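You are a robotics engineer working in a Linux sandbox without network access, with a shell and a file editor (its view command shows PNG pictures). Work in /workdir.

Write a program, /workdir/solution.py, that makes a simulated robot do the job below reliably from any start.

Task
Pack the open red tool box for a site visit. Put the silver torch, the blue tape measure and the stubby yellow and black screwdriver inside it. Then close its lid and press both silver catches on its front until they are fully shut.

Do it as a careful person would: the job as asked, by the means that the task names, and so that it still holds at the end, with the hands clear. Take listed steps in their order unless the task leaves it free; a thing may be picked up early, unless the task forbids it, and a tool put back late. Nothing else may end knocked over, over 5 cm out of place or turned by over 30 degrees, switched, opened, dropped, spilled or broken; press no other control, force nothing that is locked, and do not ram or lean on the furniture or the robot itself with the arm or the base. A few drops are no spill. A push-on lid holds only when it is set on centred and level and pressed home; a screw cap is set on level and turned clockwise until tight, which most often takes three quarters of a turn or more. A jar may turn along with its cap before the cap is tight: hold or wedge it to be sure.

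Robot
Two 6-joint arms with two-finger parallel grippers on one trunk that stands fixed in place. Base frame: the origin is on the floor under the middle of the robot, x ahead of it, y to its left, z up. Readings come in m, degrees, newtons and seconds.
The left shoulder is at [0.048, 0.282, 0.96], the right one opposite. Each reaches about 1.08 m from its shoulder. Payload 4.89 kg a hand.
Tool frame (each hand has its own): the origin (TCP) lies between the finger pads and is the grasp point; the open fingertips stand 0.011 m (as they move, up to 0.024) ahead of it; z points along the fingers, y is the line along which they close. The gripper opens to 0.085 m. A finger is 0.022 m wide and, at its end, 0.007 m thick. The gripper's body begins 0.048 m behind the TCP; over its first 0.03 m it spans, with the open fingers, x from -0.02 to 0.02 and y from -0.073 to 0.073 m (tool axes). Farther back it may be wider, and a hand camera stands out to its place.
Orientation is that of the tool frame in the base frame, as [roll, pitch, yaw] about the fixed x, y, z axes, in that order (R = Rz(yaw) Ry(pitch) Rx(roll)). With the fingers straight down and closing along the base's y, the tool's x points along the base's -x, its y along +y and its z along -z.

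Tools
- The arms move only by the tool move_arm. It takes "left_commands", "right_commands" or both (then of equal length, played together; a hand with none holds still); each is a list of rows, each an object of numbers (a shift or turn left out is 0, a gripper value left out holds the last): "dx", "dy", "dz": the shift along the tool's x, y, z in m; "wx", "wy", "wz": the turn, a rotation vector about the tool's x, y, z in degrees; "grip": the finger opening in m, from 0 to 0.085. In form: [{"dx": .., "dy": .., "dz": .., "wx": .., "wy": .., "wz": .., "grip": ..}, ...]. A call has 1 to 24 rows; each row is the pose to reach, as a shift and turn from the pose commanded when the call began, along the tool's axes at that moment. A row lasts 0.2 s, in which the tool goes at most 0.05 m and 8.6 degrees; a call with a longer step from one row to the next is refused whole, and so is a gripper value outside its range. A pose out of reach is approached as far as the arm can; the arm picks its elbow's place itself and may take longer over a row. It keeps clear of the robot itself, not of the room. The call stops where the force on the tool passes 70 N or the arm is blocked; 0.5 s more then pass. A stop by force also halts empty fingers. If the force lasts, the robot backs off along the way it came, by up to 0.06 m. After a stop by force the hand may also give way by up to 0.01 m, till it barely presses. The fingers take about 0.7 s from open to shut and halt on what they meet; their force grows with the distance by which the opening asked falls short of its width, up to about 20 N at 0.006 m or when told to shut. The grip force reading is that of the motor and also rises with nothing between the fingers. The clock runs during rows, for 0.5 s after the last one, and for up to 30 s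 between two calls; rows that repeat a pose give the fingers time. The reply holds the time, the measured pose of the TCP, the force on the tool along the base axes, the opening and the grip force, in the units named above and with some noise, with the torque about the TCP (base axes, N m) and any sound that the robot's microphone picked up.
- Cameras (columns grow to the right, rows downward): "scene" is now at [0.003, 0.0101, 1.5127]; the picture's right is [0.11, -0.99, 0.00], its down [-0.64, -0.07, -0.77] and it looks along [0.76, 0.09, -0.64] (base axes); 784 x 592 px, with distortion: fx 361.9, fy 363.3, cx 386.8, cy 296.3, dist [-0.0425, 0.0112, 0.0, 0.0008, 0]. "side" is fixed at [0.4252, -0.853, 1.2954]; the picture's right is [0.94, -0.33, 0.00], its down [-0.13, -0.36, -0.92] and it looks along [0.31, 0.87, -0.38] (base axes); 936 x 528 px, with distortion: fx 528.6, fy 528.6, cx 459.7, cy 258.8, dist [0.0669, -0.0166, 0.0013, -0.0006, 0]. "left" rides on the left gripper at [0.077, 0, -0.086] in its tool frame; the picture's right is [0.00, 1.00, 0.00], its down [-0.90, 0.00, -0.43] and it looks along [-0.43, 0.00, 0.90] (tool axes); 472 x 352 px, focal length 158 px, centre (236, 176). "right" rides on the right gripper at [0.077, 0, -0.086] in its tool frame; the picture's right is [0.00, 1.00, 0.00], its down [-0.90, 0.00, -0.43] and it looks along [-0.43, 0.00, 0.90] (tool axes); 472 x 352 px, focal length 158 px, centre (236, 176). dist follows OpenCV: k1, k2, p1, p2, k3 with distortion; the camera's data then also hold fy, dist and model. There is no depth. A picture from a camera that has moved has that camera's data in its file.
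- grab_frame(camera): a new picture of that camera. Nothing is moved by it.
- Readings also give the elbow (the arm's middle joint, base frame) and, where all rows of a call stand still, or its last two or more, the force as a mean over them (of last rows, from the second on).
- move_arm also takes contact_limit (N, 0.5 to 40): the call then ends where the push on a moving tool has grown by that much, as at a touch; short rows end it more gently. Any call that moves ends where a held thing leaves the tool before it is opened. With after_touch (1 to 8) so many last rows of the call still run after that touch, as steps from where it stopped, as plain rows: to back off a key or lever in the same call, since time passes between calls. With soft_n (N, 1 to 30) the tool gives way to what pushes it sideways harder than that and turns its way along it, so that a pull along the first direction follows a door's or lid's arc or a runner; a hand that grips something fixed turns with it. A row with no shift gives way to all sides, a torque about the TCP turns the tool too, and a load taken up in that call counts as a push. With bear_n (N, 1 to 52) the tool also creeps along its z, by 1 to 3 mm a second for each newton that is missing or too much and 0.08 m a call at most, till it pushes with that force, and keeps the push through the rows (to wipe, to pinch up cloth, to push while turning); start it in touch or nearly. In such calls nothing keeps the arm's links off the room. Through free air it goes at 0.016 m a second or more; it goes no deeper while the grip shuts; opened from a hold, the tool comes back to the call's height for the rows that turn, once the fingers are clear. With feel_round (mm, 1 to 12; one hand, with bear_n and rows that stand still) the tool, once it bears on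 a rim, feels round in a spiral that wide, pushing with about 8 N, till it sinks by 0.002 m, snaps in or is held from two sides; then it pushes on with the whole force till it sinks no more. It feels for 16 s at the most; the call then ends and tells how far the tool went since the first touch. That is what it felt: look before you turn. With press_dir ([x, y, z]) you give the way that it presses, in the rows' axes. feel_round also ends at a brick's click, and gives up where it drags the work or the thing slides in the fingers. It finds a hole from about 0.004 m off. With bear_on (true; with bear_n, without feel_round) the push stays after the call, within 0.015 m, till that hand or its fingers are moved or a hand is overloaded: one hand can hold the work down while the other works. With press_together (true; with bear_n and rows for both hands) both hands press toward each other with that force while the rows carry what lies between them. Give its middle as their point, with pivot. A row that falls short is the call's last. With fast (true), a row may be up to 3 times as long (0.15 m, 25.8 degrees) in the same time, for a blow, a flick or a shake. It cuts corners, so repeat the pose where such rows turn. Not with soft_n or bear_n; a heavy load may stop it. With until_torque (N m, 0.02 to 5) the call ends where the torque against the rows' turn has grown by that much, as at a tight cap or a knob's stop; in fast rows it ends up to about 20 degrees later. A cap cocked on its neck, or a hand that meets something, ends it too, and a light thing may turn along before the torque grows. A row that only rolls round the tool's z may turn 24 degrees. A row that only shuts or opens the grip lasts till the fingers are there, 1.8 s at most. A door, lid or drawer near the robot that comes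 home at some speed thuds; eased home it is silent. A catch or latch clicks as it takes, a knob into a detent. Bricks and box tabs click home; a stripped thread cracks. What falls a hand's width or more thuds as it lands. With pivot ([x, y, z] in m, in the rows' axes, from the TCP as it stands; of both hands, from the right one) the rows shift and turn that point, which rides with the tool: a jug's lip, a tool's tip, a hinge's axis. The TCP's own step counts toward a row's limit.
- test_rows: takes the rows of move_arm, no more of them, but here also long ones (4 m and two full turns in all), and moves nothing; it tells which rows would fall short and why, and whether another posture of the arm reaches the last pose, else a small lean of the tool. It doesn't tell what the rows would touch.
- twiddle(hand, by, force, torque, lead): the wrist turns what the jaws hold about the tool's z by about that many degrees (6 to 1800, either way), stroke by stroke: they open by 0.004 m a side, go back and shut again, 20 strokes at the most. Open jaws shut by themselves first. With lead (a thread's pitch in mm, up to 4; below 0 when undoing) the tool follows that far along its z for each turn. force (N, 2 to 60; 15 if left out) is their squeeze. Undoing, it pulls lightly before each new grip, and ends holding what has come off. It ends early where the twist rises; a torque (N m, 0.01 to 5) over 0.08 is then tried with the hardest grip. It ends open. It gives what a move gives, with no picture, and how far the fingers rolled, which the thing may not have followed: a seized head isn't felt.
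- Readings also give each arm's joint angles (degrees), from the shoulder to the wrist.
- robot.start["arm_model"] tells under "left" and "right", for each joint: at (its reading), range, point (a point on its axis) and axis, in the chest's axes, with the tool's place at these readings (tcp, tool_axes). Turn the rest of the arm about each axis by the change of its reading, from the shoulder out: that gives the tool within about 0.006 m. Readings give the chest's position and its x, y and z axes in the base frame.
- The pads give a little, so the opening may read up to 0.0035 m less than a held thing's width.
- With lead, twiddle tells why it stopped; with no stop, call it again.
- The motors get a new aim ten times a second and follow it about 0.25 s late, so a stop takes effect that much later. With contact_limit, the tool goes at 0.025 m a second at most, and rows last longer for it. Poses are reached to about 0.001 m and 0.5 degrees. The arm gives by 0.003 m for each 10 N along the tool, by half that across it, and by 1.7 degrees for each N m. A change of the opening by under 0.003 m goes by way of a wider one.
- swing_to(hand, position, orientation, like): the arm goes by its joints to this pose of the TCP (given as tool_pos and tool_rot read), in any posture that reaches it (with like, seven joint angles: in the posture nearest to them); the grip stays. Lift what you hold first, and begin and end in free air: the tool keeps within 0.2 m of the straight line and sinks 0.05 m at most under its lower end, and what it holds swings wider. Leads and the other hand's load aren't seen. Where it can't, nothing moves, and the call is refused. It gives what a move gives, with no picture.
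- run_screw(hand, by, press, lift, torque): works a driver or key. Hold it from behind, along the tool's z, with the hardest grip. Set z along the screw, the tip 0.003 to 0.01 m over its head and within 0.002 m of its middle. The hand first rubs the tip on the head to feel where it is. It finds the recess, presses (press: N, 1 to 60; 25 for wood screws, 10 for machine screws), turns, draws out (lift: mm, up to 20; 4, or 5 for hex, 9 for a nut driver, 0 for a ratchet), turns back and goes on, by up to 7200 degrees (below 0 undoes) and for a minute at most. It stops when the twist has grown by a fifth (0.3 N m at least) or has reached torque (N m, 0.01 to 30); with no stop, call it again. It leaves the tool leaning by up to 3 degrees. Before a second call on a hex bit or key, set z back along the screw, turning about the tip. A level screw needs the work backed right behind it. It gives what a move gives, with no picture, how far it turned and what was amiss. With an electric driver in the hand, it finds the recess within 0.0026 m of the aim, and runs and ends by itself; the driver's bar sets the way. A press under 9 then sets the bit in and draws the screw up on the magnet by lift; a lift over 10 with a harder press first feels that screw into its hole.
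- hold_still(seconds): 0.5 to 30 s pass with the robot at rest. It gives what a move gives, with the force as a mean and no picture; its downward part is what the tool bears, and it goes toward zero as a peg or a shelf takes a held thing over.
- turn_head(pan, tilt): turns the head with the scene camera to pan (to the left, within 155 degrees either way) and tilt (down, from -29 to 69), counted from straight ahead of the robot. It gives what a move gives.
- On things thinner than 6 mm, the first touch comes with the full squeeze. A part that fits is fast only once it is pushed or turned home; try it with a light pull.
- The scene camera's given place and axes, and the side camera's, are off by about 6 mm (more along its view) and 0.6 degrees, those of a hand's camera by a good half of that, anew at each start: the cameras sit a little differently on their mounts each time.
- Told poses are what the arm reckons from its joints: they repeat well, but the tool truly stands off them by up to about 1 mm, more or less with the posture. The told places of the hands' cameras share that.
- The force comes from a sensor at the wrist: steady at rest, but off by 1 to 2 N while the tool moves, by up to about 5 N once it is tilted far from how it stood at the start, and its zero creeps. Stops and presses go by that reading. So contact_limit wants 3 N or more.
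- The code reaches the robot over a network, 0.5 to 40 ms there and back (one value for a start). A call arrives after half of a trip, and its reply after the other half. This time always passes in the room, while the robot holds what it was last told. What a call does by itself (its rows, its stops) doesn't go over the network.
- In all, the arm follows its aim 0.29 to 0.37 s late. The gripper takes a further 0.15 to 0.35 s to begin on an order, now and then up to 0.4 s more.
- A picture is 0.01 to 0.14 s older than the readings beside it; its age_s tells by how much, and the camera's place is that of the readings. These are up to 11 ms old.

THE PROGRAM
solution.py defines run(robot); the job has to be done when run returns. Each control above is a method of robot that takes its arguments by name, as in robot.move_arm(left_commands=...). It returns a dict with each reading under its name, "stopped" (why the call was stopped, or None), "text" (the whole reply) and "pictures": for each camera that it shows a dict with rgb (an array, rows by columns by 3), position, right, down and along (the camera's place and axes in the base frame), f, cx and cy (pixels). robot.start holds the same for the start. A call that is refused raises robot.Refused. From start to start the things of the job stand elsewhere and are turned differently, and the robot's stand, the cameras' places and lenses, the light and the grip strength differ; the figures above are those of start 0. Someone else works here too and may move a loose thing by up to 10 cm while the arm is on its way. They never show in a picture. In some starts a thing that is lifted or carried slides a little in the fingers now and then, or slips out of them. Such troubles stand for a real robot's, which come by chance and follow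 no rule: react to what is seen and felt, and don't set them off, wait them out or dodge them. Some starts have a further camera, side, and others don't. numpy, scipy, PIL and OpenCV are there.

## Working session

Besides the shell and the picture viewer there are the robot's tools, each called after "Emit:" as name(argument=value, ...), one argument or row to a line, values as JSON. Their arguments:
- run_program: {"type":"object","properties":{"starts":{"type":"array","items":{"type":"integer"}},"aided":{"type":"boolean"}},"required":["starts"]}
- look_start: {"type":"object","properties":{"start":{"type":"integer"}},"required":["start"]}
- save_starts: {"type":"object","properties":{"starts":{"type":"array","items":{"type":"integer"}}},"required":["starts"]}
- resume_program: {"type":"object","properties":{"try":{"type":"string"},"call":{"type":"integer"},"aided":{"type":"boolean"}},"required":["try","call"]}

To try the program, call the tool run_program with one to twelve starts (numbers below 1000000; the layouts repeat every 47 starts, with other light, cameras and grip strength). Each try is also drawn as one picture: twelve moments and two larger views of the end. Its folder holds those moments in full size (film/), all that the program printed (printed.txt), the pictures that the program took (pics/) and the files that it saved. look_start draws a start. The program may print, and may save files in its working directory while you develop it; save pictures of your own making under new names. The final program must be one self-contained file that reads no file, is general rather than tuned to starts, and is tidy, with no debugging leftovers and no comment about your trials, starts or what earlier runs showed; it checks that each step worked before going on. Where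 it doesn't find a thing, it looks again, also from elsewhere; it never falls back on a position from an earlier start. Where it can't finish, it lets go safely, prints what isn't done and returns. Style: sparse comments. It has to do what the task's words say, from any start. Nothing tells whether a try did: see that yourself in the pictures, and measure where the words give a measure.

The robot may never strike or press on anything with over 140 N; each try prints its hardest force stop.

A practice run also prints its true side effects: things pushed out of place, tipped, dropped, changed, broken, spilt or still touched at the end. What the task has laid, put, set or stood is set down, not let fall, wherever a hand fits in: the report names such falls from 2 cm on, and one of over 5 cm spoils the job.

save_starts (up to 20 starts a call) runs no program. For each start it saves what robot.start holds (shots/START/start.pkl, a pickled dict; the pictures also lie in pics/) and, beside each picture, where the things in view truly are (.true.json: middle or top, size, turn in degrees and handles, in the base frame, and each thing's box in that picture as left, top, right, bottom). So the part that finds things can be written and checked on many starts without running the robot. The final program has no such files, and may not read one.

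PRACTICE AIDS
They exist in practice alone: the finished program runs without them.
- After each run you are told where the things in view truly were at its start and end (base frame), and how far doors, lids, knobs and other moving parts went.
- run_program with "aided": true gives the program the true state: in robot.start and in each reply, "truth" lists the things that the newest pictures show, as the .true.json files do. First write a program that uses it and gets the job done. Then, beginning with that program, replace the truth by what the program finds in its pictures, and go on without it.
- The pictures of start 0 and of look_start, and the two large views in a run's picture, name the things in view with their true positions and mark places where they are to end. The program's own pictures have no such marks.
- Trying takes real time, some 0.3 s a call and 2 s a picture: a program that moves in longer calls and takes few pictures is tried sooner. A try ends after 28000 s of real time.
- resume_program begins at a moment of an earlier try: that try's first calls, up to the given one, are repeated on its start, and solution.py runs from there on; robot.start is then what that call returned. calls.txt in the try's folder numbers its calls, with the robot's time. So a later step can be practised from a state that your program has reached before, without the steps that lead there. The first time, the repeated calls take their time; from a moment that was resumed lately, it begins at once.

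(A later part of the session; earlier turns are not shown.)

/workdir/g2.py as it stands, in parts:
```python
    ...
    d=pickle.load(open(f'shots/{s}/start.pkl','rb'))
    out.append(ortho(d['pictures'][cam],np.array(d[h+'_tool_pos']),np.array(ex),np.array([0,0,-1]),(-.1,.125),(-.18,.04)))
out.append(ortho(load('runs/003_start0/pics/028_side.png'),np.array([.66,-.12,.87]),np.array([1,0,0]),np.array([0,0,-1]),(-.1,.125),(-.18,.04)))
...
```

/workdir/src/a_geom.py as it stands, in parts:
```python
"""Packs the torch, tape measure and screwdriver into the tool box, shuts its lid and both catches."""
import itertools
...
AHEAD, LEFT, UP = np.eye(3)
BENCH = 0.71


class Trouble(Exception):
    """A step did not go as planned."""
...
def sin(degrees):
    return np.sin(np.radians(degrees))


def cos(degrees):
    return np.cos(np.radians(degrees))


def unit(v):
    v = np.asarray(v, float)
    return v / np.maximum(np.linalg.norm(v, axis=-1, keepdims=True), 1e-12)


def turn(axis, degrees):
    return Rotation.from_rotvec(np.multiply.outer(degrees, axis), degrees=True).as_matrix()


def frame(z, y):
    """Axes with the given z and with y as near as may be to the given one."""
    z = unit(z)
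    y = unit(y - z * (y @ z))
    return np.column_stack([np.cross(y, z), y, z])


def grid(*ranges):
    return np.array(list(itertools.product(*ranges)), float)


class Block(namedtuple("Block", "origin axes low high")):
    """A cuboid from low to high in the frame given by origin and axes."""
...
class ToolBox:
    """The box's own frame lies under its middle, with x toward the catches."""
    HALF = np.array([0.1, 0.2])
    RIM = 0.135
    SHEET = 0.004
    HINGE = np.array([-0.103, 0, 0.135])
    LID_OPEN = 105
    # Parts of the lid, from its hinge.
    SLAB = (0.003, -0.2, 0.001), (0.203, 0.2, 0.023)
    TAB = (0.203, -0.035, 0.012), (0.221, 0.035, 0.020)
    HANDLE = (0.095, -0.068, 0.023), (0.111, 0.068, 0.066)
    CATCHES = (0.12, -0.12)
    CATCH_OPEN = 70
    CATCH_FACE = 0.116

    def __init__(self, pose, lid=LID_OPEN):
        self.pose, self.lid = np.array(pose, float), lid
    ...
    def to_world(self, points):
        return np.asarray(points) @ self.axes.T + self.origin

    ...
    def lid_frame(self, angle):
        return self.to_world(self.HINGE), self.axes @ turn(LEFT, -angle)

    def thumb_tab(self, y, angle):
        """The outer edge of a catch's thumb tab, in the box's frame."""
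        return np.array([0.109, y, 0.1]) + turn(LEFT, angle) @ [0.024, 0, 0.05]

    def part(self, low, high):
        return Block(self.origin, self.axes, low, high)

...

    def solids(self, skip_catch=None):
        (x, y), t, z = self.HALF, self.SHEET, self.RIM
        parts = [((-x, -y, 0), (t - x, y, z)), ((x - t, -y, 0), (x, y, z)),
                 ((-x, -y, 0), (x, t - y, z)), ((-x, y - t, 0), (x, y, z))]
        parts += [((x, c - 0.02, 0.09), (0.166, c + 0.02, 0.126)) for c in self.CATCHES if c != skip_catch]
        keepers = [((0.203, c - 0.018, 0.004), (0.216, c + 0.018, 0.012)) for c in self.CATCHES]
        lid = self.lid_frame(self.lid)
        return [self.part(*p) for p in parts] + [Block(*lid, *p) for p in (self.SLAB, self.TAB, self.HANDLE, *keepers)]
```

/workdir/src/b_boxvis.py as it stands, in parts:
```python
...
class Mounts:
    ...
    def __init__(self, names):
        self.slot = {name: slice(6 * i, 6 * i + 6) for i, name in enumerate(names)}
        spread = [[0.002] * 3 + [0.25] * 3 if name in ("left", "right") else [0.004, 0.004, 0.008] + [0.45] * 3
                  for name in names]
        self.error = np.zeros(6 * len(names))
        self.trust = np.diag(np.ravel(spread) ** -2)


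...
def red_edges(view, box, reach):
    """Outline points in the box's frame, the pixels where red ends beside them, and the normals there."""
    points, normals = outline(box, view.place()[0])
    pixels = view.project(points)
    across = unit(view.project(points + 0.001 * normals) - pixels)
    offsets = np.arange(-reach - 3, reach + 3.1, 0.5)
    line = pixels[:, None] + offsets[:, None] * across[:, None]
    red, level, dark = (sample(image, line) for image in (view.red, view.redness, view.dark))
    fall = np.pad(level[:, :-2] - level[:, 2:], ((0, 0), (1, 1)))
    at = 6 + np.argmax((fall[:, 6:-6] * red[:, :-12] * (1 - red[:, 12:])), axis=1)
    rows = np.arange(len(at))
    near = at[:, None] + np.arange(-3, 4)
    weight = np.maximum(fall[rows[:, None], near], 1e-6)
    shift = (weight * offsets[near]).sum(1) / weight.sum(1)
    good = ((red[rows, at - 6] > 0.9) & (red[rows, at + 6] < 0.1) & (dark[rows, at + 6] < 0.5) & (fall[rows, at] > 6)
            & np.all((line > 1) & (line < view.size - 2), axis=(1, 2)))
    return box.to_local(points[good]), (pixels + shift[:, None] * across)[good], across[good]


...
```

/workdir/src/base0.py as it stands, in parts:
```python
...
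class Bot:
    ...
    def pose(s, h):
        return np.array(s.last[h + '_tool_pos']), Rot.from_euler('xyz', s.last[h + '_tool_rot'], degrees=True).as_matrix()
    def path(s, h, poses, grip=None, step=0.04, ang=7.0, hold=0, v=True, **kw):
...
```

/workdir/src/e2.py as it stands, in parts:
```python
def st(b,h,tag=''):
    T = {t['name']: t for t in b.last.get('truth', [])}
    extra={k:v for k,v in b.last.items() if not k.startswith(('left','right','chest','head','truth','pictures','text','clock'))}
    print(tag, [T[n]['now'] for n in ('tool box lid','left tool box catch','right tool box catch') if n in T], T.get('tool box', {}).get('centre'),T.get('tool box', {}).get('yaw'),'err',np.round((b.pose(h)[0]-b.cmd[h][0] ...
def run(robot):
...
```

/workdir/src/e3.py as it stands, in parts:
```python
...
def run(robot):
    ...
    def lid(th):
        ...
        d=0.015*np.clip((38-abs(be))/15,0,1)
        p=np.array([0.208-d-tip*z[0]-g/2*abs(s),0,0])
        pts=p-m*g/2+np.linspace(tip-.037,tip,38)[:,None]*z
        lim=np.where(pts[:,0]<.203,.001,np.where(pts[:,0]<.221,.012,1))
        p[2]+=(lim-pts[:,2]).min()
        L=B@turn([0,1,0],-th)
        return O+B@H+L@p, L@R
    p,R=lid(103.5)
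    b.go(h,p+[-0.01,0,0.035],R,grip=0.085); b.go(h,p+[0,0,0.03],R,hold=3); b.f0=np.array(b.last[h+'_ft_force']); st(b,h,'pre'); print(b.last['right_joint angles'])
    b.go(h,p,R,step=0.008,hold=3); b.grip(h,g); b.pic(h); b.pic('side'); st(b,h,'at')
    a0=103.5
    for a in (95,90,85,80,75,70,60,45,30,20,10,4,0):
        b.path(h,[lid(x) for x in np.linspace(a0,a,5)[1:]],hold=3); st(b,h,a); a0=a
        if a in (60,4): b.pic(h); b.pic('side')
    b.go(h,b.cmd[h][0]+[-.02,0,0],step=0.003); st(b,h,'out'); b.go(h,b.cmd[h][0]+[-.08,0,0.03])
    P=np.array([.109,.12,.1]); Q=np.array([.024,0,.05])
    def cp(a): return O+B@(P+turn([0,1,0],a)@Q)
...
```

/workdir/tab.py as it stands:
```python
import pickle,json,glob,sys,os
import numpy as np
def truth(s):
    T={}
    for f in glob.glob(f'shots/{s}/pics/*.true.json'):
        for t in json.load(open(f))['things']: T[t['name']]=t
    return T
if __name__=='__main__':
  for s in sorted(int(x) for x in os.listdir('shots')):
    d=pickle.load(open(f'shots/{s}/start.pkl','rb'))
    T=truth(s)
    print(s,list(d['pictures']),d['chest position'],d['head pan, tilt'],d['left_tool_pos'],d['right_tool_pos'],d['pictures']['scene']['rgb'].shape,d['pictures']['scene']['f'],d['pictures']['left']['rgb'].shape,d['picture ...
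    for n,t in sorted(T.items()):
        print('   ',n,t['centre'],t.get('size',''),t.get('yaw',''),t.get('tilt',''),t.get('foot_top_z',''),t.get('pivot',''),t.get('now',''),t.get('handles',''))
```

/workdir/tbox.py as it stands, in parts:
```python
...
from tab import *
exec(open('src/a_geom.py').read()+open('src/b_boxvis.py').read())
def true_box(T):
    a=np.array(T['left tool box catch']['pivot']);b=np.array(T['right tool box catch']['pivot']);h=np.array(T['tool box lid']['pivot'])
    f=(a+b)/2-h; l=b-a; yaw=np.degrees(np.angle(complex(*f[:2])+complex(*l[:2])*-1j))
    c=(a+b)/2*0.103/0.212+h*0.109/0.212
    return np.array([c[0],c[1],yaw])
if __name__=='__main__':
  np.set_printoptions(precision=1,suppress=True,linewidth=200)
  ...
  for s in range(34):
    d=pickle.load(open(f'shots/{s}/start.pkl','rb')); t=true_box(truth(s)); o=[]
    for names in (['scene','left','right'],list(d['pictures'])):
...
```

```bash
cd /workdir && python3 - <<'E'
import re
s=open('src/a_geom.py').read()
s=s.replace("SLAB = (0.003, -0.2, 0.001), (0.203, 0.2, 0.023)","SLAB = (0.004, -0.2, 0.001), (0.203, 0.2, 0.0245)")
s=s.replace('''    z = unit(z)
    y = unit(y - z * (y @ z))
    return np.column_stack([np.cross(y, z), y, z])
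''','''    z = unit(z)
    y = unit(y - z * np.sum(y * z, axis=-1, keepdims=True))
    return np.stack([np.cross(y, z), y, z], -1)


def apply(axes, v):
    return np.einsum("...ij,...j->...i", axes, v)
''')
s=s.replace('''    return Rotation.from_rotvec(np.multiply.outer(degrees, axis), degrees=True).as_matrix()
''','''    cross = np.cross(np.eye(3), axis)
    degrees = np.asarray(degrees)[..., None, None]
    return np.eye(3) + sin(degrees) * cross + (1 - cos(degrees)) * (cross @ cross)
''')
s=s.replace("BENCH = 0.71\n","FINGERS_DOWN = np.diag([-1.0, 1.0, -1.0])\nBENCH = 0.71\n")
open('src/a_geom.py','w').write(s)
s=open('src/b_boxvis.py').read()
s=s.replace("shift = (weight * offsets[near]).sum(1) / weight.sum(1)","shift = (weight * offsets[near]).sum(1) / weight.sum(1) + 0.35")
s=s.replace("[0.004, 0.004, 0.008] + [0.45] * 3","[0.005, 0.005, 0.01] + [0.6] * 3")
open('src/b_boxvis.py','w').write(s)
E
cat > src/c_things.py <<'E'
# ---------------------------------------------------------------- the loose things

# In a thing's own frame x runs along it and z up from the bench.
# hold: where it is gripped; width: between the fingers there; balls: rows of x, y, z, radius that enclose it.
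Shape = namedtuple("Shape", "name size hold width balls")
TORCH = Shape("torch", (0.167, 0.044, 0.044), (-0.002, 0, 0.018), 0.029,
              [(x, 0, 0.017, 0.018) for x in (-0.07, -0.045, -0.02, 0.005)] + [(0.035, 0, 0.02, 0.022), (0.066, 0, 0.022, 0.027)])
TAPE = Shape("tape measure", (0.072, 0.032, 0.067), (0, 0, 0.04), 0.032,
             [(x, 0, z, 0.026) for x in (-0.017, 0.017) for z in (0.02, 0.047)])
TAPE_FLAT = Shape("tape measure", (0.072, 0.067, 0.032), (0, 0, 0.016), 0.067,
                  [(x, y, 0.02, 0.026) for x in (-0.017, 0.017) for y in (-0.014, 0.014)])
DRIVER = Shape("screwdriver", (0.095, 0.036, 0.033), (-0.023, 0, 0.0165), 0.034,
               [(-0.031, 0, 0.017, 0.02), (-0.012, 0, 0.017, 0.02), (0.018, 0, 0.017, 0.008), (0.041, 0, 0.017, 0.008)])


class Thing(namedtuple("Thing", "shape spot yaw")):
    def block(self):
        x, y, z = self.shape.size
        return Block(self.spot, turn(UP, self.yaw), (-x / 2, -y / 2, 0), (x / 2, y / 2, z))

    def hold(self):
        return self.spot + turn(UP, self.yaw) @ self.shape.hold


E
cat > src/d_arm.py <<'E'
# ---------------------------------------------------------------- the arms

HAND_CAMERA = np.array([0.077, 0, -0.086])


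def fingertip(gap):
    """How far the fingertips stand ahead of the TCP."""
    return np.sqrt(0.057 ** 2 - (gap / 2 - 0.006) ** 2) - 0.033


def hand_balls(gap, pads=True):
    """Rows of x, y, z, radius in the tool frame that enclose the gripper and its camera."""
    tip, y = fingertip(gap), gap / 2
    knuckle = -0.054 - 0.34 * gap
    side = [(0, y + 0.016, tip - 0.05, 0.017), (0, y / 2 + 0.04, (tip - 0.05 + knuckle) / 2, 0.014),
            (0, 0.058, knuckle, 0.014), (0, y / 2 + 0.01, -0.054, 0.021)]
    if pads:
        side += [(x, y + 0.006, tip - z, 0.008) for x in (-0.005, 0.005) for z in (0.007, 0.018, 0.029)]
    body = [(0, 0, -0.078, 0.028), (0.083, 0, -0.097, 0.021), (0.055, 0, -0.112, 0.014), (-0.044, 0, -0.098, 0.027)]
    body += [(0, 0, z, 0.047) for z in (-0.115, -0.15, -0.185, -0.22, -0.255)]
    return np.vstack([side, np.multiply(side, (1, -1, 1, 1)), body])


class Room:
    """What the arm has to keep clear of."""

    def __init__(self, blocks, clutter):
        self.blocks = blocks
        self.clutter = cKDTree(clutter) if len(clutter) else None

    def distance(self, points):
        least = np.min([block.distance(points) for block in self.blocks], axis=0)
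        if self.clutter is not None:
            low = points[..., 2] < self.clutter.maxes[2] + 0.08
            least[low] = np.minimum(least[low], self.clutter.query(points[low], distance_upper_bound=0.08)[0])
        return least


def cheapest(cost, low, high, rng, count=600):
    """Random search between the bounds, narrowing in on the best rows. Gives the cost and the row."""
    low, high = np.array(low, float), np.array(high, float)
    rows = rng.uniform(low, high, (count, len(low)))
    costs = cost(rows)
    for keep, spread in ((40, 0.15), (25, 0.1), (15, 0.07), (8, 0.05), (4, 0.03), (2, 0.015)):
        best = np.argsort(costs)[:keep]
        fresh = rows[rng.choice(best, count // 3)]
        fresh = np.clip(fresh + rng.normal(0, spread, fresh.shape) * (high - low), low, high)
        rows, costs = np.vstack([rows[best], fresh]), np.concatenate([costs[best], cost(fresh)])
    return costs.min(), rows[np.argmin(costs)]


class Arm:
    """A posture is heading, shoulder, elbow, and the tool's pitch, sway and spin, in degrees."""
    UPPER, FORE, OFFSET, WRIST, HAND = 0.425, 0.392, 0.127, 0.1, 0.242
    BARRED = 100

    def __init__(self, robot, side):
        self.robot, self.side, self.reply = robot, side, robot.start
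        self.base = np.add(robot.start["chest position"], robot.start["arm_model"][side]["point"][0])
        self.inward = -1 if side == "left" else 1
        self.heard = ""
        self.rest = np.array([-20.0 * self.inward, -5, 90, 0, 0, 0])

    def reading(self, name):
        return self.reply[f"{self.side}_{name}"]

    @property
    def gap(self):
        return self.reading("finger_gap")

    @property
    def pose(self):
        axes = Rotation.from_euler("xyz", self.reading("tool_rot"), degrees=True).as_matrix()
        return np.array(self.reading("tool_pos")), axes

    def solve(self, tcp, axes):
        """The postures for these poses, and how many degrees each keeps from the joints' ends."""
        x, y, z = np.moveaxis(tcp - self.HAND * axes[..., 2] - self.base, -1, 0)
        radius = np.maximum(np.hypot(x, y), self.OFFSET)
        heading = np.degrees(np.arctan2(y, x) - self.inward * np.arcsin(self.OFFSET / radius))
        m = turn(UP, -heading) @ axes
        pitch = np.degrees(np.arctan2(-m[..., 0, 2], -m[..., 2, 2]))
        sway = np.degrees(np.arcsin(np.clip(m[..., 1, 2], -1, 1)))
        spin = np.degrees(np.arctan2(m[..., 1, 0], m[..., 1, 1]))
        out = np.sqrt(radius ** 2 - self.OFFSET ** 2) - self.WRIST * cos(pitch)
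        rise = z + self.WRIST * sin(pitch)
        bend = (out ** 2 + rise ** 2 - self.UPPER ** 2 - self.FORE ** 2) / (2 * self.UPPER * self.FORE)
        elbow = np.degrees(np.arccos(np.clip(bend, -1, 1)))
        lift = np.arctan2(self.FORE * sin(elbow), self.UPPER + self.FORE * cos(elbow))
        shoulder = np.degrees(np.arctan2(out, rise) - lift)
        slack = np.min([elbow - 14 - 150 * np.maximum(bend - 1, 0), 140 - elbow, 74 - np.abs(sway),
                        169 - np.abs(spin), 105 - shoulder], axis=0)
        return np.stack([heading, shoulder, elbow, pitch, sway, spin], -1), slack

    def links(self, postures):
        """The tool's poses at these postures, and points along the forearm and wrist."""
        heading, shoulder, elbow, pitch, sway, spin = np.moveaxis(postures, -1, 0)
        plane = turn(UP, heading)
        start = self.base + self.UPPER * (plane @ turn(LEFT, shoulder))[..., 2]
        end = start + self.FORE * (plane @ turn(LEFT, shoulder + elbow))[..., 2]
        across = self.inward * self.OFFSET * plane[..., 1]
        pitched = plane @ turn(LEFT, pitch)
        onward = self.WRIST * pitched[..., 0]
        axes = pitched @ turn(AHEAD, sway) @ FINGERS_DOWN @ turn(UP, spin)
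        points = [start + (end - start) * k for k in np.linspace(0.2, 1, 8)]
        points += [end + across * k for k in (-0.2, 0.35, 0.7)] + [end + across + onward * k for k in (-0.15, 0.4)]
        return end + across + onward + self.HAND * axes[..., 2], axes, np.stack(points, -2)

    def clearances(self, postures, balls, room, floor):
        tcp, axes, points = self.links(postures)
        points = np.concatenate([points, tcp[..., None, :] + balls[..., :3] @ np.swapaxes(axes, -1, -2)], -2)
        radii = np.full(points.shape[:-1], 0.048)
        radii[..., -balls.shape[-2]:] = balls[..., 3]
        return np.minimum(room.distance(points), points[..., 2] - floor) - radii

    def strain(self, tcp, axes, balls, room, want=0.025, need=0.005):
        """A cost for each row of poses that grows near the joints' ends and near the room; BARRED or more if unfit."""
        postures, slack = self.solve(tcp, axes)
        clear = self.clearances(postures, balls, room, BENCH - 0.025).min(1)
        slack = slack.min(1)
        crowding = (np.maximum(want - clear, 0) / 0.01) ** 2
        unfit = (slack < 0) | (clear.min(1) < need) | (np.abs(np.diff(postures, axis=1)).max((1, 2)) > 90)
        return crowding.max(1) + 0.2 * crowding.sum(1) + np.maximum(14 - slack, 0) / 7 + self.BARRED * unfit

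    def route(self, goal, balls, room, rng, nearest=0.35):
        """Postures that lead clear of the room to the goal, none with the tool's x under nearest."""
        start = self.solve(*self.pose)[0]
        weights = np.array([1, 1, 0.6, 0.5, 0.5, 0.25])

        def length(a, b):
            return np.linalg.norm((a - b) * weights, axis=-1)

        def clear(postures):
            return self.clearances(postures, balls, room, BENCH + 0.02).min(-1)

        def free(a, b, margin):
            count = int(length(a, b)) + 3
            postures = np.linspace(a, b, count)
            ease = np.min([c - 0.003 + 0.001 * length(postures, end) for end, c in ends], axis=0)
            return np.all(clear(postures) > np.minimum(margin, ease))
        ends = [(start, clear(start)), (goal, clear(goal))]
        for margin in (0.03, 0.015):
            if free(start, goal, margin):
                return [start, goal]
            via = start + (goal - start) * rng.uniform(-0.1, 1.1, (1500, 1))
            via += rng.normal(0, 1, via.shape) * (25, 25, 35, 25, 25, 40) * rng.uniform(0.2, 1, (1500, 1))
            tcp, axes, _ = self.links(via)
            via = via[(self.solve(tcp, axes)[1] > 0) & (via[:, 2] > 0) & (np.abs(via[:, 5]) < 169)
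                      & (clear(via) > margin) & (tcp[:, 0] > nearest) & (tcp[:, 0] < 0.95) & (tcp[:, 2] < 1.3)
                      & (np.abs(tcp[:, 1] - self.base[1] / 2) < 0.5)]
            via = via[np.argsort(length(start, via) + length(via, goal))][::max(len(via) // 120, 1)]
            from_start, from_goal = [], []
            for posture in via:
                first, last = free(start, posture, margin), free(posture, goal, margin)
                if first and last:
                    return [start, posture, goal]
                from_start += [posture] * int(first)
                from_goal += [posture] * int(last)
            for a, b in itertools.product(from_start[:15], from_goal[:15]):
                if free(a, b, margin):
                    return [start, a, b, goal]
        raise Trouble(f"no clear way for the {self.side} arm")

    def send(self, rows, **options):
        self.reply = self.robot.move_arm(**{f"{self.side}_commands": rows}, **options)
        self.heard += str(self.reply.get("heard", ""))
        return not self.reply["stopped"]

    def follow(self, poses, step=0.04, settle=0, **options):
        """Leads the tool through the poses. False if it was stopped on the way."""
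        path = [self.pose]
        for tcp, axes in poses:
            here, facing = path[-1]
            twist = Rotation.from_matrix(facing.T @ axes).as_rotvec()
            count = max(1, math.ceil(np.linalg.norm(tcp - here) / step), math.ceil(np.linalg.norm(twist) / 0.145))
            path += [(here + (tcp - here) * k, facing @ Rotation.from_rotvec(twist * k).as_matrix())
                     for k in np.arange(1, count + 1) / count]
        path += [path[-1]] * settle
        for i in range(0, len(path) - 1, 24):
            here, facing = path[i]
            shifts = [(*(tcp - here) @ facing, *Rotation.from_matrix(facing.T @ axes).as_rotvec(degrees=True))
                      for tcp, axes in path[i + 1:i + 25]]
            rows = [dict(zip(("dx", "dy", "dz", "wx", "wy", "wz"), map(float, shift))) for shift in shifts]
            if not self.send(rows, **options):
                return False
        return True

    def go(self, tcp, axes, **options):
        return self.follow([(tcp, axes)], **options)

    def travel(self, postures, step=0.04):
        poses = []
        for a, b in zip(postures, postures[1:]):
            tcp, axes, _ = self.links(np.linspace(a, b, 21))
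            twist = Rotation.from_matrix(np.swapaxes(axes[:-1], 1, 2) @ axes[1:]).magnitude()
            count = math.ceil(20 * max(np.linalg.norm(np.diff(tcp, axis=0), axis=1).max() / step, twist.max() / 0.14))
            poses += zip(*self.links(np.linspace(a, b, max(count, 1) + 1)[1:])[:2])
        if not self.follow(poses, step=0.048, settle=1) or np.linalg.norm(self.pose[0] - poses[-1][0]) > 0.012:
            raise Trouble(f"the {self.side} arm did not arrive ({self.reply['stopped']})")

    def grip(self, gap):
        self.send([{"grip": float(min(gap, 0.085))}] * 3)


E
cat > src/e_plans.py <<'E'
# ---------------------------------------------------------------- planning the hand's poses

def vantage(rows, target):
    """Three poses a little apart from which the hand's camera sees the target."""
    lean_x, lean_y, spin, distance = rows.T
    sight = turn(AHEAD, lean_x) @ turn(LEFT, lean_y) @ turn(UP, spin) @ FINGERS_DOWN
    axes = (sight @ turn(LEFT, 8))[:, None]
    eye = target - distance[:, None] * sight[..., 2]
    return eye[:, None] + apply(axes, np.array([(0, 0, 0), (0.015, 0.045, 0), (0.035, -0.03, 0)]) - HAND_CAMERA), axes


def plan_vantage(arm, room, target, distance, rng, spin=None):
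    """With spin, the camera is turned about that far round its line of sight; else as little as may be."""
    spin_now = arm.solve(*arm.pose)[0][5]

    def cost(rows):
        tcp, axes = vantage(rows, target)
        eye = tcp[:, :1] + apply(axes, HAND_CAMERA)
        sight = eye + (target - eye) * np.linspace(0, 0.7, 12)[:, None]
        hidden = np.maximum(0.05 - room.distance(sight).min(1), 0) / 0.01
        turned = (arm.solve(tcp, axes)[0][:, 0, 5] - spin_now) / 120 if spin is None else (rows[:, 2] - spin) / 20
        return (arm.strain(tcp, axes, hand_balls(0.085), room, 0.04, 0.02) + hidden + turned ** 2
                + (rows[:, 0] ** 2 + rows[:, 1] ** 2) / 400 + (rows[:, 3] - distance) / 0.05)
    value, row = cheapest(cost, (-40, -40, -180, distance), (40, 40, 180, distance + 0.12), rng, 300)
    tcp, axes = vantage(row[None], target)
    return value, [(p, axes[0, 0]) for p in tcp[0]]


Transfer = namedtuple("Transfer", "gap load above grasp over place placed")


def tilted(yaw, roll, pitch):
    return turn(UP, yaw) @ turn(AHEAD, roll) @ turn(LEFT, pitch) @ FINGERS_DOWN


def plan_transfer(arm, thing, box, room, rng):
    """Chooses the grasp together with the place in the box, so that the thing is set down about level."""
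    shape = thing.shape
    gap = min(shape.width + 0.026, 0.085)
    balls = np.array(shape.balls)

    def lay_out(rows, flip):
        pitch, roll, x, y, yaw, place_roll, skew, lean = rows.T
        axes = tilted(thing.yaw + flip, roll, pitch)
        down = np.abs(axes[:, 2])
        lowest = np.max([down @ (0.011, g / 2 + 0.007, fingertip(g)) for g in (gap, shape.width)], axis=0)
        ahead = np.maximum((lowest + 0.004 - shape.hold[2]) / down[:, 2], 0.004)[:, None]
        grasp = thing.hold() - ahead * axes[..., 2]
        in_hand = np.swapaxes(turn(UP, flip) @ tilted(0, 0, pitch), 1, 2)
        load = np.tile(balls, (len(rows), 1, 1))
        load[..., :3] = apply(in_hand[:, None], balls[:, :3] - shape.hold) + (ahead * UP)[:, None]
        place_axes = tilted(yaw + flip, place_roll, pitch + skew)
        spot = box.to_world(np.column_stack([x, y, np.full(len(x), box.SHEET)]))
        place = spot + turn(UP, yaw) @ shape.hold - ahead * place_axes[..., 2]
        rise = UP - lean[:, None] * place_axes[..., 2] * (1, 1, 0)
        return ahead[:, 0], Transfer(gap, load, grasp - 0.085 * axes[..., 2], (grasp, axes),
                                     place + 0.165 * rise, (place, place_axes), (spot, yaw))

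    def cost(rows, flip):
        ahead, plan = lay_out(rows, flip)
        hand = np.concatenate([np.tile(hand_balls(gap), (len(rows), 1, 1)), plan.load], 1)[:, None]
        total = ((rows[:, [0, 1, 5, 6]] / (30, 12, 15, 7)) ** 2).sum(1) + (rows[:, 3] / 0.25) ** 2
        for (tcp, axes), top, count in ((plan.grasp, plan.above, 3), (plan.place, plan.over, 5)):
            total += arm.strain(np.linspace(tcp, top, count, axis=1), axes[:, None], hand, room)
        return total + arm.BARRED * (ahead > fingertip(shape.width) - 0.005)

    high = np.array([50, 22, 0.05, 0.16, 200, 25, 12, 1.5])
    low = np.append(-high[:-1], -0.5)
    value, row, flip = min(((*cheapest(lambda rows: cost(rows, flip), low, high, rng, 900), flip) for flip in (0, 180)),
                           key=lambda found: found[0])
    plan = lay_out(row[None], flip)[1]
    (grasp, axes), (place, place_axes), (spot, yaw) = ([v[0] for v in pair] for pair in (plan.grasp, plan.place, plan.placed))
    return value, Transfer(gap, plan.load[0], (plan.above[0], axes), (grasp, axes), (plan.over[0], place_axes),
                           (place, place_axes), Thing(shape, spot, yaw))


def lid_poses(rows, angles, box, flip):
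    """Poses that keep the lid's tab between the open fingers, resting on the lower one, and the play left.

    The tool's slope against the lid grows on the way down, so that at last only the tab is borne
    and no finger lies between lid and rim.
    """
    first_slope, first_side, last_side, gap = rows.T[..., None]
    done = np.clip((box.LID_OPEN - angles) / (box.LID_OPEN - 12), 0, 1)
    slope, side = first_slope + (40 - first_slope) * done, first_side + (last_side - first_side) * done
    back, across, upward = np.moveaxis(turn(UP, side) @ turn(LEFT, -slope), -1, 0)
    axes = frame(-back, flip * upward)
    (edge, _, tab_under), (tab_end, tab_side, tab_top) = box.TAB
    half = gap[..., None] / 2 * upward
    deeper = 0.014 * np.clip((38 - np.abs(slope)) / 15, 0, 1)
    tips = np.stack([edge + 0.005 - deeper + 0.011 * np.abs(sin(side)) - np.abs(half[..., 0]),
                     0.012 * sin(side) + np.sign(slope) * half[..., 1], np.zeros(side.shape)], -1)
    pad = grid(np.linspace(0, 0.036, 13), (-0.011, 0, 0.011)) @ np.stack([back, across], -2)

    def room_left(sign, slab, tab):
        x, y, z = np.moveaxis((tips + sign * half)[..., None, :] + pad, -1, 0)
        face = np.where(x < edge, slab, np.where((x < tab_end) & (np.abs(y) < tab_side), tab, -sign))
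        return (sign * (z - face)).min(-1)
    under, above = room_left(-1, box.SLAB[0][2], tab_under), room_left(1, box.SLAB[1][2], tab_top)
    tcp = tips + under[..., None] * UP + fingertip(gap)[..., None] * back
    hinge, lid_axes = box.lid_frame(angles)
    return hinge + apply(lid_axes, tcp), lid_axes @ axes, under + above


LidPlan = namedtuple("LidPlan", "gap ready swing land leave")


def plan_lid(arm, box, room, rng):
    """The room is given without the lid."""
    lid_room = Room(box.lid_solids(), [])
    outward, _, behind = box.lid_frame(box.lid)[1].T

    def path(rows, angles, flip):
        tcp, axes, play = lid_poses(rows, angles, box, flip)
        tcp[:, 0] -= play[:, :1] / 2 * behind
        ready = tcp[:, :1] + 0.045 * outward
        leave = tcp[:, -1:] + 0.03 * box.axes[:, 0] - 0.05 * axes[:, -1:, :, 2]
        return np.concatenate([ready, tcp, leave], 1), axes[:, [0, *range(len(angles)), -1]], play

    def cost(rows, flip):
        angles = np.linspace(box.lid, 0, 9)
        tcp, axes, play = path(rows, angles, flip)
        hand = hand_balls(0.07, pads=False)
        hinge, lid_axes = box.lid_frame(angles)
        unturn = box.lid_frame(box.lid)[1] @ np.swapaxes(lid_axes, 1, 2)
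        points = (tcp[:, 1:-1, None] - hinge + hand[:, :3] @ np.swapaxes(axes[:, 1:-1], -1, -2))
        clear = (lid_room.distance(hinge + apply(unturn[:, None], points)) - hand[:, 3]).min((1, 2))
        least = play.min(1)
        return (arm.strain(tcp, axes, hand, room, 0.015, 0.003) + (((rows[:, :3] - (10, 0, 0)) / (35, 45, 60)) ** 2).sum(1)
                + ((least - 0.016) / 0.006) ** 2 + (np.maximum(0.008 - clear, 0) / 0.004) ** 2
                + arm.BARRED * ((least < 0.006) | (clear < 0)))

    value, row, flip = min(((*cheapest(lambda rows: cost(rows, flip), (-55, -65, -95, 0.045), (40, 65, 95, 0.078), rng, 300),
                             flip) for flip in (1, -1)), key=lambda found: found[0])
    landing = np.arange(6, -1.3, -0.4)
    swing = np.concatenate([np.arange(box.lid, 60, -2.0), np.arange(min(box.lid, 60), 7, -3.0)])
    tcp, axes, _ = path(row[None], np.concatenate([swing, landing]), flip)
    poses = list(zip(tcp[0], axes[0]))
    return value, LidPlan(row[3], poses[0], poses[1:1 + len(swing)], poses[1 + len(swing):-1], poses[-1])


CatchPlan = namedtuple("CatchPlan", "ready lift home leave")


def plan_catch(arm, box, catch, room, rng):
    """The shut fingers slope in under the thumb tab, lift it most of its arc, then press the lever to the box."""
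    angles = np.array([82, 70, 58, 46, 35, 25])
    finger = np.array([(x, y, z) for z in np.linspace(-0.012, 0.024, 19) for x in (-0.011, 0.011)
                       for y in np.multiply((-1, 1), 0.014 if z < 0.017 else 0.007)])

    def path(rows, face):
        tilt, side = rows.T
        sloped = turn(UP, side) @ turn(LEFT, tilt) @ FINGERS_DOWN
        axes = sloped @ turn(UP, face)
        touch = sloped @ (0.013 if face % 180 else 0.011, 0, 0.007) - 0.014 * sin(side)[:, None] * LEFT
        lift = box.thumb_tab(catch, angles) - touch[:, None]
        x, y, _ = np.moveaxis(lift[:, -1:] + finger @ np.swapaxes(axes, 1, 2), -1, 0)
        foremost = np.where(np.abs(y - catch) < 0.017, x, 1).min(1)
        home = lift[:, -1] - (foremost - box.CATCH_FACE)[:, None] * AHEAD
        beside = lift[:, 0] - 0.035 * unit(axes[..., 2] * (1, 1, 0)) + 0.008 * AHEAD
        ready, leave = beside + 0.06 * UP, home + 0.02 * AHEAD - 0.012 * axes[..., 2]
        points = np.concatenate([np.stack([ready, beside], 1), lift, np.stack([home, leave, leave - 0.06 * axes[..., 2]], 1)], 1)
        return box.to_world(points), (box.axes @ axes)[:, None]

    def cost(rows, face):
        return (arm.strain(*path(rows, face), hand_balls(0, pads=False), room, 0.015, 0.002)
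                + (((rows - (52, 0)) / (12, 55)) ** 2).sum(1) + 0.5 * (face % 180 > 0))

    value, row, face = min(((*cheapest(lambda rows: cost(rows, face), (35, -115), (68, 115), rng, 120), face)
                            for face in (0, 90, 180, 270)), key=lambda found: found[0])
    tcp, axes = path(row[None], face)
    poses = [(p, axes[0, 0]) for p in tcp[0]]
    return value, CatchPlan(poses[0], poses[1:-3], poses[-3], poses[-2:])


E
python3 - <<'E'
s=open('/workdir/src/a_geom.py').read()
a=s.index("    def solids(self")
s=s[:a]+'''    def walls(self):
        (x, y), t, z = self.HALF, self.SHEET, self.RIM
        return [self.part((-x, -y, 0), (t - x, y, z)), self.part((x - t, -y, 0), (x, y, z)),
                self.part((-x, -y, 0), (x, t - y, z)), self.part((-x, y - t, 0), (x, y, z))]

    def open_catch(self, y):
        return self.part((0.1, y - 0.02, 0.09), (0.166, y + 0.02, 0.126))

    def lid_solids(self):
        keepers = [((0.203, y - 0.018, 0.004), (0.216, y + 0.018, 0.012)) for y in self.CATCHES]
        return [Block(*self.lid_frame(self.lid), *p) for p in (self.SLAB, self.TAB, self.HANDLE, *keepers)]

    def solids(self, lid=True, skip_catch=None):
        catches = [self.open_catch(y) for y in self.CATCHES if y != skip_catch]
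        return self.walls() + catches + (self.lid_solids() if lid else [])


'''
open('/workdir/src/a_geom.py','w').write(s)
E
cat > tplan.py <<'E'
from tbox import *
exec(''.join(open(f'src/{n}.py').read() for n in ('c_things','d_arm','e_plans')))
np.set_printoptions(precision=2,suppress=True,linewidth=220)
class FR:
    def __init__(s,d): s.start=d
_c=cheapest; LOG=[]
def cheapest(*a):
    r=_c(*a); LOG.append(r); return r
def last():
    r=min(LOG,key=lambda x:x[0]); i=[x[0] for x in LOG].index(r[0]); LOG.clear(); return ' '.join(f'{v:.0f}' if abs(v)>1.5 else f'{v:.2f}' for v in r[1])+f' #{i}'
NAMES={'torch':TORCH,'tape measure':TAPE,'stubby screwdriver':DRIVER}
if __name__=='__main__':
  for s in map(int,sys.argv[2:]):
    d=pickle.load(open(f'shots/{s}/start.pkl','rb')); T=truth(s); box=ToolBox(true_box(T)); rng=np.random.default_rng(0)
    arms=[Arm(FR(d),x) for x in ('left','right')]
    o=f'{s} yaw {box.pose[2]:.0f}'; t0=time.time()
    if 'k' in sys.argv[1]:
        for a in arms: q=a.solve(*a.pose)[0]; print(q,a.reading('joint angles'),a.links(q)[0]-a.pose[0],abs(a.links(q)[1]-a.pose[1]).max())
    th={n:Thing(sh,np.array([*T[n]['centre'][:2],BENCH]),T[n]['yaw']) for n,sh in NAMES.items()}
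    if 't' in sys.argv[1]:
      for n in th:
        room=Room(box.solids()+[t.block() for k,t in th.items() if k!=n],[])
        a=arms[0] if th[n].spot[1]>0 else arms[1]
        v,p=plan_transfer(a,th[n],box,room,rng); th[n]=p.placed
        o+=f' | {v:.1f} [{last()}]'
    if 'l' in sys.argv[1]:
      for a in arms:
        v,p=plan_lid(a,box,Room(box.solids(lid=False),[]),rng); o+=f' | {v:.1f} [{last()}]'
      box.lid=0
      for c in box.CATCHES:
        r=[]
        for a in arms:
            v,p=plan_catch(a,box,c,Room(box.solids(skip_catch=c),[]),rng); r.append((v,f' || {a.side[0]} {v:.1f} [{last()}]'))
        o+=min(r)[1]
    print(o,f'{time.time()-t0:.1f}s',flush=True)
E
export OMP_NUM_THREADS=1; python3 tplan.py k 0; (python3 tplan.py t $(seq 0 33) > v/t.txt &  python3 tplan.py l $(seq 0 33) > v/l.txt; wait); cat v/t.txt v/l.txt
```

```text
[-5.75 -3.61 82.75 -0.   -0.   -5.75] [4.9, -3.9, 0.0, 83.0, 79.1, 90.0, 4.9] [-0.  0.  0.] 1.1102230246251565e-16
[17.62 -5.49 84.11  0.   -0.   17.72] [16.7, -5.7, 0.0, 84.3, 78.6, 90.0, 16.8] [ 0. -0.  0.] 1.6479873021779667e-17
0 yaw 180 0.0s
0 yaw 180 | 0.3 [-0.36 0.18 -0.01 0.00 61 -0.37 -0.58 0.70 #0] | 1.9 [-20 0.73 0.02 -0.13 -48 -10 2 -0.06 #1] | 1.2 [-13 0.58 -0.04 0.13 -53 0.18 -5 0.31 #0] 2.6s
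1 yaw 84 | 119.2 [15 9 -0.01 0.10 -155 -22 2 -0.31 #1] | 125.7 [37 13 -0.05 0.05 -81 5 2 0.03 #1] | 0.2 [-3 0.26 0.01 -0.05 -200 0.26 0.66 -0.43 #1] 2.4s
2 yaw 180 | 0.4 [0.31 -1.15 0.00 0.05 -54 -0.93 0.50 0.27 #1] | 1.1 [-16 -0.21 -0.02 -0.07 -124 1.28 -2 0.49 #1] | 2.3 [2 -2 0.04 -0.14 137 -1.41 -8 -0.00 #0] 2.3s
3 yaw 180 | 0.3 [-2 0.66 -0.00 0.00 -114 -0.54 0.25 1.00 #1] | 2.3 [-21 4 -0.03 0.14 -55 -1.44 -0.72 0.31 #0] | 0.7 [-5 -2 0.04 -0.13 129 5 -2 0.13 #0] 2.3s
4 yaw 169 | 0.3 [0.04 0.23 -0.00 -0.01 -131 0.31 0.30 0.79 #1] | 1.2 [-11 5 -0.02 0.13 -55 -5 -0.25 0.69 #0] | 0.6 [-3 -0.96 0.04 -0.13 121 -0.27 -3 -0.34 #0] 2.3s
5 yaw 180 | 2.8 [-26 3 -0.01 0.01 -119 2 0.18 -0.17 #1] | 2.8 [-19 4 -0.04 0.13 129 9 -2 0.06 #1] | 0.8 [2 -2 0.04 -0.10 132 6 -3 0.21 #0] 2.3s
6 yaw -177 | 0.3 [-2 -0.19 -0.00 0.01 107 -0.65 -0.58 -0.20 #0] | 2.5 [24 1.19 -0.03 -0.13 -115 8 4 0.04 #0] | 2.7 [-17 -5 0.01 0.13 114 -5 -0.73 0.44 #1] 2.3s
7 yaw -5 | 0.5 [7 -1.09 0.00 -0.05 48 4 -0.01 -0.36 #0] | 3.7 [-37 -0.03 -0.01 0.10 100 3 5 0.99 #0] | 123.4 [8 -11 0.03 0.09 -200 9 -1.07 1.06 #0] 2.3s
8 yaw 118 | 3.2 [35 0.58 0.01 0.07 -119 4 -7 0.03 #0] | 3.9 [31 4 -0.03 -0.02 -34 7 1.32 0.05 #1] | 0.3 [-3 -1.15 0.02 -0.10 61 0.17 -0.74 -0.43 #0] 2.4s
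9 yaw 86 | 120.3 [30 -12 -0.02 0.11 130 10 1.40 -0.09 #0] | 129.5 [34 14 0.04 0.07 -137 7 11 0.49 #0] | 0.1 [-2 0.33 -0.00 -0.02 200 -0.22 -0.14 0.24 #1] 2.4s
10 yaw 7 | 0.7 [16 1.35 -0.00 -0.06 -44 -1.06 -0.07 -0.22 #0] | 4.7 [24 -6 -0.04 -0.14 -125 7 0.86 0.03 #1] | 1.1 [-2 -3 -0.00 0.05 -62 8 -5 0.42 #1] 2.4s
11 yaw -99 | 0.3 [1.38 0.54 0.00 0.00 149 0.11 0.20 1.28 #0] | 1.6 [-22 -2 -0.03 0.13 -143 -2 -1.23 0.21 #1] | 9.1 [12 -5 0.01 -0.14 -143 -20 0.91 0.23 #0] 2.5s
12 yaw 81 | 125.6 [25 -11 -0.01 0.09 -62 -6 8 -0.37 #1] | 137.8 [13 0.78 -0.01 0.16 10 -25 -5 -0.23 #0] | 0.1 [-3 -0.16 0.02 -0.02 25 -0.65 0.27 -0.26 #0] 2.5s
13 yaw -88 | 0.3 [1.16 -0.27 0.00 -0.00 -29 0.20 -0.40 -0.41 #0] | 1.6 [-21 -0.24 -0.02 0.13 200 5 -0.52 -0.01 #1] | 117.1 [15 -7 -0.03 -0.16 135 5 12 0.01 #1] 2.5s
14 yaw -99 | 0.3 [-0.04 -0.39 0.00 -0.01 192 -0.29 0.44 -0.50 #1] | 2.4 [21 5 -0.03 -0.14 -47 7 3 -0.04 #0] | 11.7 [24 5 -0.00 0.11 -155 -14 0.01 0.02 #0] 2.4s
15 yaw -5 | 0.6 [-12 -0.27 -0.02 -0.04 -64 4 -0.56 0.95 #1] | 4.6 [-26 -1.35 0.00 0.09 64 21 -2 0.23 #0] | 7.9 [24 4 -0.05 -0.15 -142 8 3 0.46 #1] 2.4s
16 yaw -176 | 0.4 [-5 -0.02 -0.01 0.03 64 -1.16 -0.62 1.01 #0] | 2.3 [29 -2 -0.03 -0.12 -115 10 0.70 0.26 #0] | 2.9 [-5 6 -0.04 0.14 -42 0.54 0.90 1.16 #0] 2.4s
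17 yaw -74 | 0.3 [-0.84 0.12 -0.00 0.00 -189 -0.48 -0.46 0.17 #0] | 1.4 [17 2 0.03 -0.13 61 0.32 3 0.51 #0] | 137.0 [50 -0.27 -0.03 -0.15 15 14 10 -0.01 #1] 2.4s
18 yaw 5 | 1.1 [2 -3 -0.00 -0.07 55 12 0.30 0.17 #0] | 2.7 [36 3 -0.02 0.04 125 -4 3 -0.21 #1] | 1.0 [5 4 0.02 0.13 54 8 -0.42 0.04 #0] 2.4s
19 yaw 180 | 0.3 [0.31 0.27 -0.01 -0.00 -56 0.39 0.38 0.06 #1] | 1.0 [12 -1.03 0.03 0.11 52 2 1.10 0.75 #0] | 0.7 [-14 -3 -0.04 -0.13 51 -3 -0.87 0.24 #0] 2.5s
20 yaw 180 | 0.3 [0.58 0.23 0.00 0.02 125 -0.82 -0.48 1.29 #0] | 1.2 [16 3 -0.02 -0.11 65 4 -0.73 0.72 #1] | 1.5 [-16 4 0.04 0.13 -130 9 -2 -0.04 #0] 2.5s
21 yaw -175 | 0.3 [-0.07 -0.17 -0.00 0.01 121 0.44 0.33 -0.17 #1] | 1.2 [-13 -2 -0.01 -0.13 57 2 2 0.28 #0] | 2.7 [-14 7 0.00 0.13 107 -5 -6 0.03 #1] 2.4s
22 yaw -74 | 0.3 [-0.56 0.34 0.01 -0.04 -194 -0.78 0.44 -0.40 #1] | 0.8 [-6 -1.02 -0.01 0.10 -125 -0.57 0.36 0.90 #1] | 122.6 [-25 2 -0.01 -0.14 -17 -18 -3 -0.01 #1] 2.4s
23 yaw 81 | 117.5 [22 -6 -0.01 0.12 119 17 0.71 0.02 #0] | 121.3 [24 6 -0.00 0.03 -47 20 0.43 -0.17 #1] | 0.3 [0.77 2 0.02 -0.08 26 -0.28 0.13 -0.50 #0] 2.5s
24 yaw 0 | 0.7 [10 5 -0.00 -0.05 126 -3 0.25 -0.44 #1] | 5.7 [-20 -18 -0.04 -0.14 -131 -6 0.91 -0.01 #0] | 0.6 [15 2 0.01 0.10 49 2 -0.73 0.15 #0] 2.5s
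25 yaw 4 | 0.7 [13 2 -0.01 -0.05 -45 -3 0.41 0.46 #0] | 4.7 [-16 10 -0.04 -0.14 -125 -5 -7 0.06 #0] | 0.4 [11 0.48 0.01 0.07 56 3 -0.88 -0.38 #0] 2.4s
26 yaw 0 | 0.8 [-12 2 -0.01 -0.06 -58 7 1.20 0.50 #1] | 3.9 [39 6 -0.01 0.10 -60 7 2 0.34 #0] | 10.5 [-17 -9 0.04 0.01 -50 -13 4 0.38 #0] 2.4s
27 yaw 93 | 116.5 [-14 11 -0.02 0.08 -200 -25 -4 -0.13 #1] | 125.5 [28 14 0.05 0.09 -125 2 8 0.44 #0] | 0.2 [0.51 -0.44 0.00 -0.03 -193 -1.38 -1.06 0.13 #1] 2.5s
28 yaw -2 | 0.5 [8 -0.50 0.00 -0.05 -130 0.89 0.01 0.42 #1] | 0.9 [16 2 -0.03 0.05 133 -1.39 0.32 0.25 #1] | 3.1 [7 -10 0.00 0.14 40 15 2 0.92 #0] 2.5s
29 yaw -79 | 0.4 [-4 -0.55 -0.01 -0.04 -137 -0.24 0.55 0.40 #1] | 3.4 [-19 -1.10 0.03 0.07 -35 15 -3 1.07 #0] | 123.8 [23 8 -0.02 -0.14 -0.13 25 -10 0.04 #0] 2.5s
30 yaw 166 | 0.7 [-10 -5 -0.01 0.01 -82 0.85 -0.46 0.58 #0] | 1.9 [-18 1.21 -0.03 -0.13 -155 9 -2 0.51 #1] | 1.0 [-9 -2 0.04 0.14 -147 1.32 2 0.75 #0] 2.4s
31 yaw 89 | 114.8 [17 -6 -0.01 0.11 137 14 9 -0.03 #0] | 120.6 [36 9 0.04 0.07 -135 7 7 0.30 #0] | 0.7 [-9 -8 -0.01 -0.05 -23 -0.75 0.55 0.73 #0] 2.5s
32 yaw -173 | 0.6 [7 2 0.01 0.05 59 -2 -0.02 0.06 #1] | 0.7 [-1.37 1.29 0.01 -0.09 -49 0.41 -0.31 -0.02 #1] | 1.5 [-6 -0.24 -0.04 0.14 -39 2 -0.27 1.44 #0] 2.5s
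33 yaw -178 | 0.3 [0.85 -0.19 -0.00 0.00 123 -0.11 -0.47 1.30 #0] | 1.1 [15 3 0.02 0.13 -132 -0.97 0.27 -0.12 #1] | 0.8 [-3 2 -0.04 -0.12 55 -7 0.58 0.79 #0] 2.5s
0 yaw 180 | 3.7 [-44 -50 10 0.07 #1] | 3.6 [-42 53 -4 0.07 #0] || l 0.0 [52 0.07 #0] || r 0.0 [52 0.07 #0] 1.2s
1 yaw 84 | 0.4 [-0.65 24 -1.49 0.05 #1] | 0.6 [9 7 45 0.06 #1] || l 0.0 [52 -0.23 #0] || l 0.0 [52 0.35 #0] 1.1s
2 yaw 180 | 2.6 [-39 -35 3 0.06 #1] | 109.2 [-43 62 -35 0.07 #0] || r 0.0 [52 0.08 #2] || r 0.0 [52 0.06 #0] 1.1s
3 yaw 180 | 3.0 [-40 -43 2 0.06 #0] | 5.3 [-42 60 -17 0.07 #0] || r 0.0 [52 0.03 #2] || r 0.0 [52 -0.64 #0] 1.1s
4 yaw 169 | 2.7 [-45 -20 -2 0.07 #0] | 2.1 [-26 45 -2 0.05 #0] || l 0.0 [52 0.28 #2] || r 0.0 [52 0.55 #0] 1.1s
5 yaw 180 | 5.1 [-47 -44 9 0.08 #1] | 114.0 [-42 61 -33 0.07 #0] || l 0.0 [52 -0.42 #2] || r 0.0 [52 -0.13 #2] 1.1s
6 yaw -177 | 1.0 [-17 -21 24 0.05 #1] | 3.7 [-38 52 -3 0.06 #0] || r 0.0 [52 0.49 #0] || r 0.0 [52 -0.26 #0] 1.1s
7 yaw -5 | 3.3 [12 -9 83 0.06 #1] | 3.8 [-6 -6 -82 0.06 #0] || l 5.8 [54 90 #1] || r 2.6 [54 -79 #3] 1.1s
8 yaw 118 | 1.2 [-16 35 7 0.05 #1] | 0.3 [9 13 28 0.05 #1] || r 0.0 [52 10 #0] || l 0.0 [52 0.10 #2] 1.1s
9 yaw 86 | 0.4 [1.22 24 5 0.05 #1] | 0.9 [12 -0.73 58 0.06 #1] || l 0.0 [52 0.22 #2] || l 0.0 [52 0.41 #2] 1.1s
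10 yaw 7 | 1.1 [12 3 64 0.06 #1] | 2.6 [8 5 -82 0.06 #0] || l 1.9 [51 64 #3] || r 3.4 [54 -86 #3] 1.1s
11 yaw -99 | 0.4 [7 -3 -39 0.06 #0] | 1.8 [-17 -44 -14 0.05 #1] || r 0.0 [52 -0.21 #0] || r 0.0 [52 0.03 #0] 1.1s
12 yaw 81 | 0.6 [4 34 -2 0.05 #1] | 1.5 [13 4 73 0.06 #1] || l 0.0 [52 -0.42 #2] || l 0.0 [52 9 #0] 1.1s
13 yaw -88 | 0.4 [13 5 -36 0.05 #0] | 1.3 [-16 -37 3 0.05 #0] || r 0.0 [52 -0.01 #2] || r 0.0 [52 0.06 #0] 1.1s
14 yaw -99 | 0.1 [8 -4 -19 0.05 #0] | 3.1 [-40 -45 17 0.06 #0] || r 0.0 [52 -0.05 #2] || r 0.0 [52 -0.33 #0] 1.1s
15 yaw -5 | 1.5 [12 -4 74 0.06 #1] | 2.9 [16 -2 -81 0.06 #0] || l 3.2 [51 85 #3] || r 2.2 [53 -72 #3] 1.1s
16 yaw -176 | 2.6 [-40 -33 -3 0.06 #1] | 111.4 [-42 60 -17 0.07 #0] || l 0.0 [52 -0.34 #0] || r 0.0 [52 -0.28 #2] 1.1s
17 yaw -74 | 0.8 [12 -0.68 -52 0.06 #0] | 0.6 [3 -33 -9 0.05 #0] || r 0.0 [52 -8 #2] || r 0.0 [52 0.06 #0] 1.1s
18 yaw 5 | 1.3 [13 -4 68 0.06 #1] | 2.4 [18 7 -82 0.06 #0] || l 2.1 [51 69 #1] || r 3.1 [54 -84 #3] 1.1s
19 yaw 180 | 2.2 [-33 -37 -2 0.06 #1] | 2.2 [-29 44 3 0.06 #0] || l 0.0 [52 -0.42 #2] || r 0.0 [52 -0.37 #0] 1.1s
20 yaw 180 | 3.0 [-40 -44 2 0.06 #1] | 5.6 [-43 58 -19 0.08 #0] || r 0.0 [52 0.03 #2] || r 0.0 [52 -0.64 #0] 1.1s
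21 yaw -175 | 1.0 [-19 -24 4 0.05 #0] | 1.7 [-26 37 -2 0.06 #1] || l 0.0 [52 -0.42 #2] || r 0.0 [52 -0.37 #0] 1.2s
22 yaw -74 | 0.5 [9 4 -42 0.06 #0] | 0.5 [2 -30 0.58 0.05 #0] || r 0.0 [52 0.27 #2] || r 0.0 [52 0.06 #0] 1.1s
23 yaw 81 | 0.4 [-0.72 24 3 0.05 #1] | 0.6 [6 2 46 0.06 #1] || l 0.0 [52 0.38 #2] || l 0.0 [52 0.41 #2] 1.1s
24 yaw 0 | 2.3 [10 0.66 81 0.06 #1] | 7.7 [15 20 -87 0.06 #0] || l 3.6 [53 86 #1] || r 3.8 [54 -87 #3] 1.1s
25 yaw 4 | 1.1 [8 -2 62 0.06 #1] | 1.6 [0.12 -10 -73 0.06 #0] || l 1.8 [51 63 #3] || r 2.4 [51 -75 #3] 1.2s
26 yaw 0 | 2.0 [10 1.15 80 0.06 #1] | 4.9 [-4 9 -84 0.06 #0] || l 3.2 [53 85 #1] || r 3.2 [54 -85 #3] 1.1s
27 yaw 93 | 0.8 [-12 30 5 0.05 #1] | 1.0 [10 -0.77 60 0.06 #1] || l 0.0 [52 0.07 #2] || l 0.0 [52 0.11 #0] 1.2s
28 yaw -2 | 1.0 [15 2 60 0.06 #1] | 1.3 [12 -0.81 -68 0.06 #0] || l 2.0 [51 68 #1] || r 1.8 [51 -64 #3] 1.1s
29 yaw -79 | 0.7 [11 -2 -50 0.06 #0] | 2.7 [-37 -43 3 0.06 #0] || r 0.1 [52 -21 #0] || r 0.0 [52 0.31 #2] 1.2s
30 yaw 166 | 2.0 [-36 -14 18 0.06 #1] | 1.4 [-14 43 4 0.05 #0] || r 0.0 [52 -0.21 #0] || r 0.0 [52 -0.15 #2] 1.2s
31 yaw 89 | 0.6 [-1.33 31 -1.30 0.05 #1] | 0.7 [15 2 51 0.06 #1] || l 0.0 [52 -0.40 #0] || l 0.0 [52 0.29 #2] 1.2s
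32 yaw -173 | 1.8 [-21 -45 3 0.05 #1] | 2.2 [-34 34 2 0.06 #1] || l 0.0 [52 0.25 #0] || l 0.0 [52 0.01 #2] 1.1s
33 yaw -178 | 2.0 [-23 -47 1.30 0.05 #1] | 1.8 [-27 35 1.23 0.06 #0] || l 0.0 [52 -0.42 #2] || r 0.0 [52 -0.38 #0] 1.2s
```

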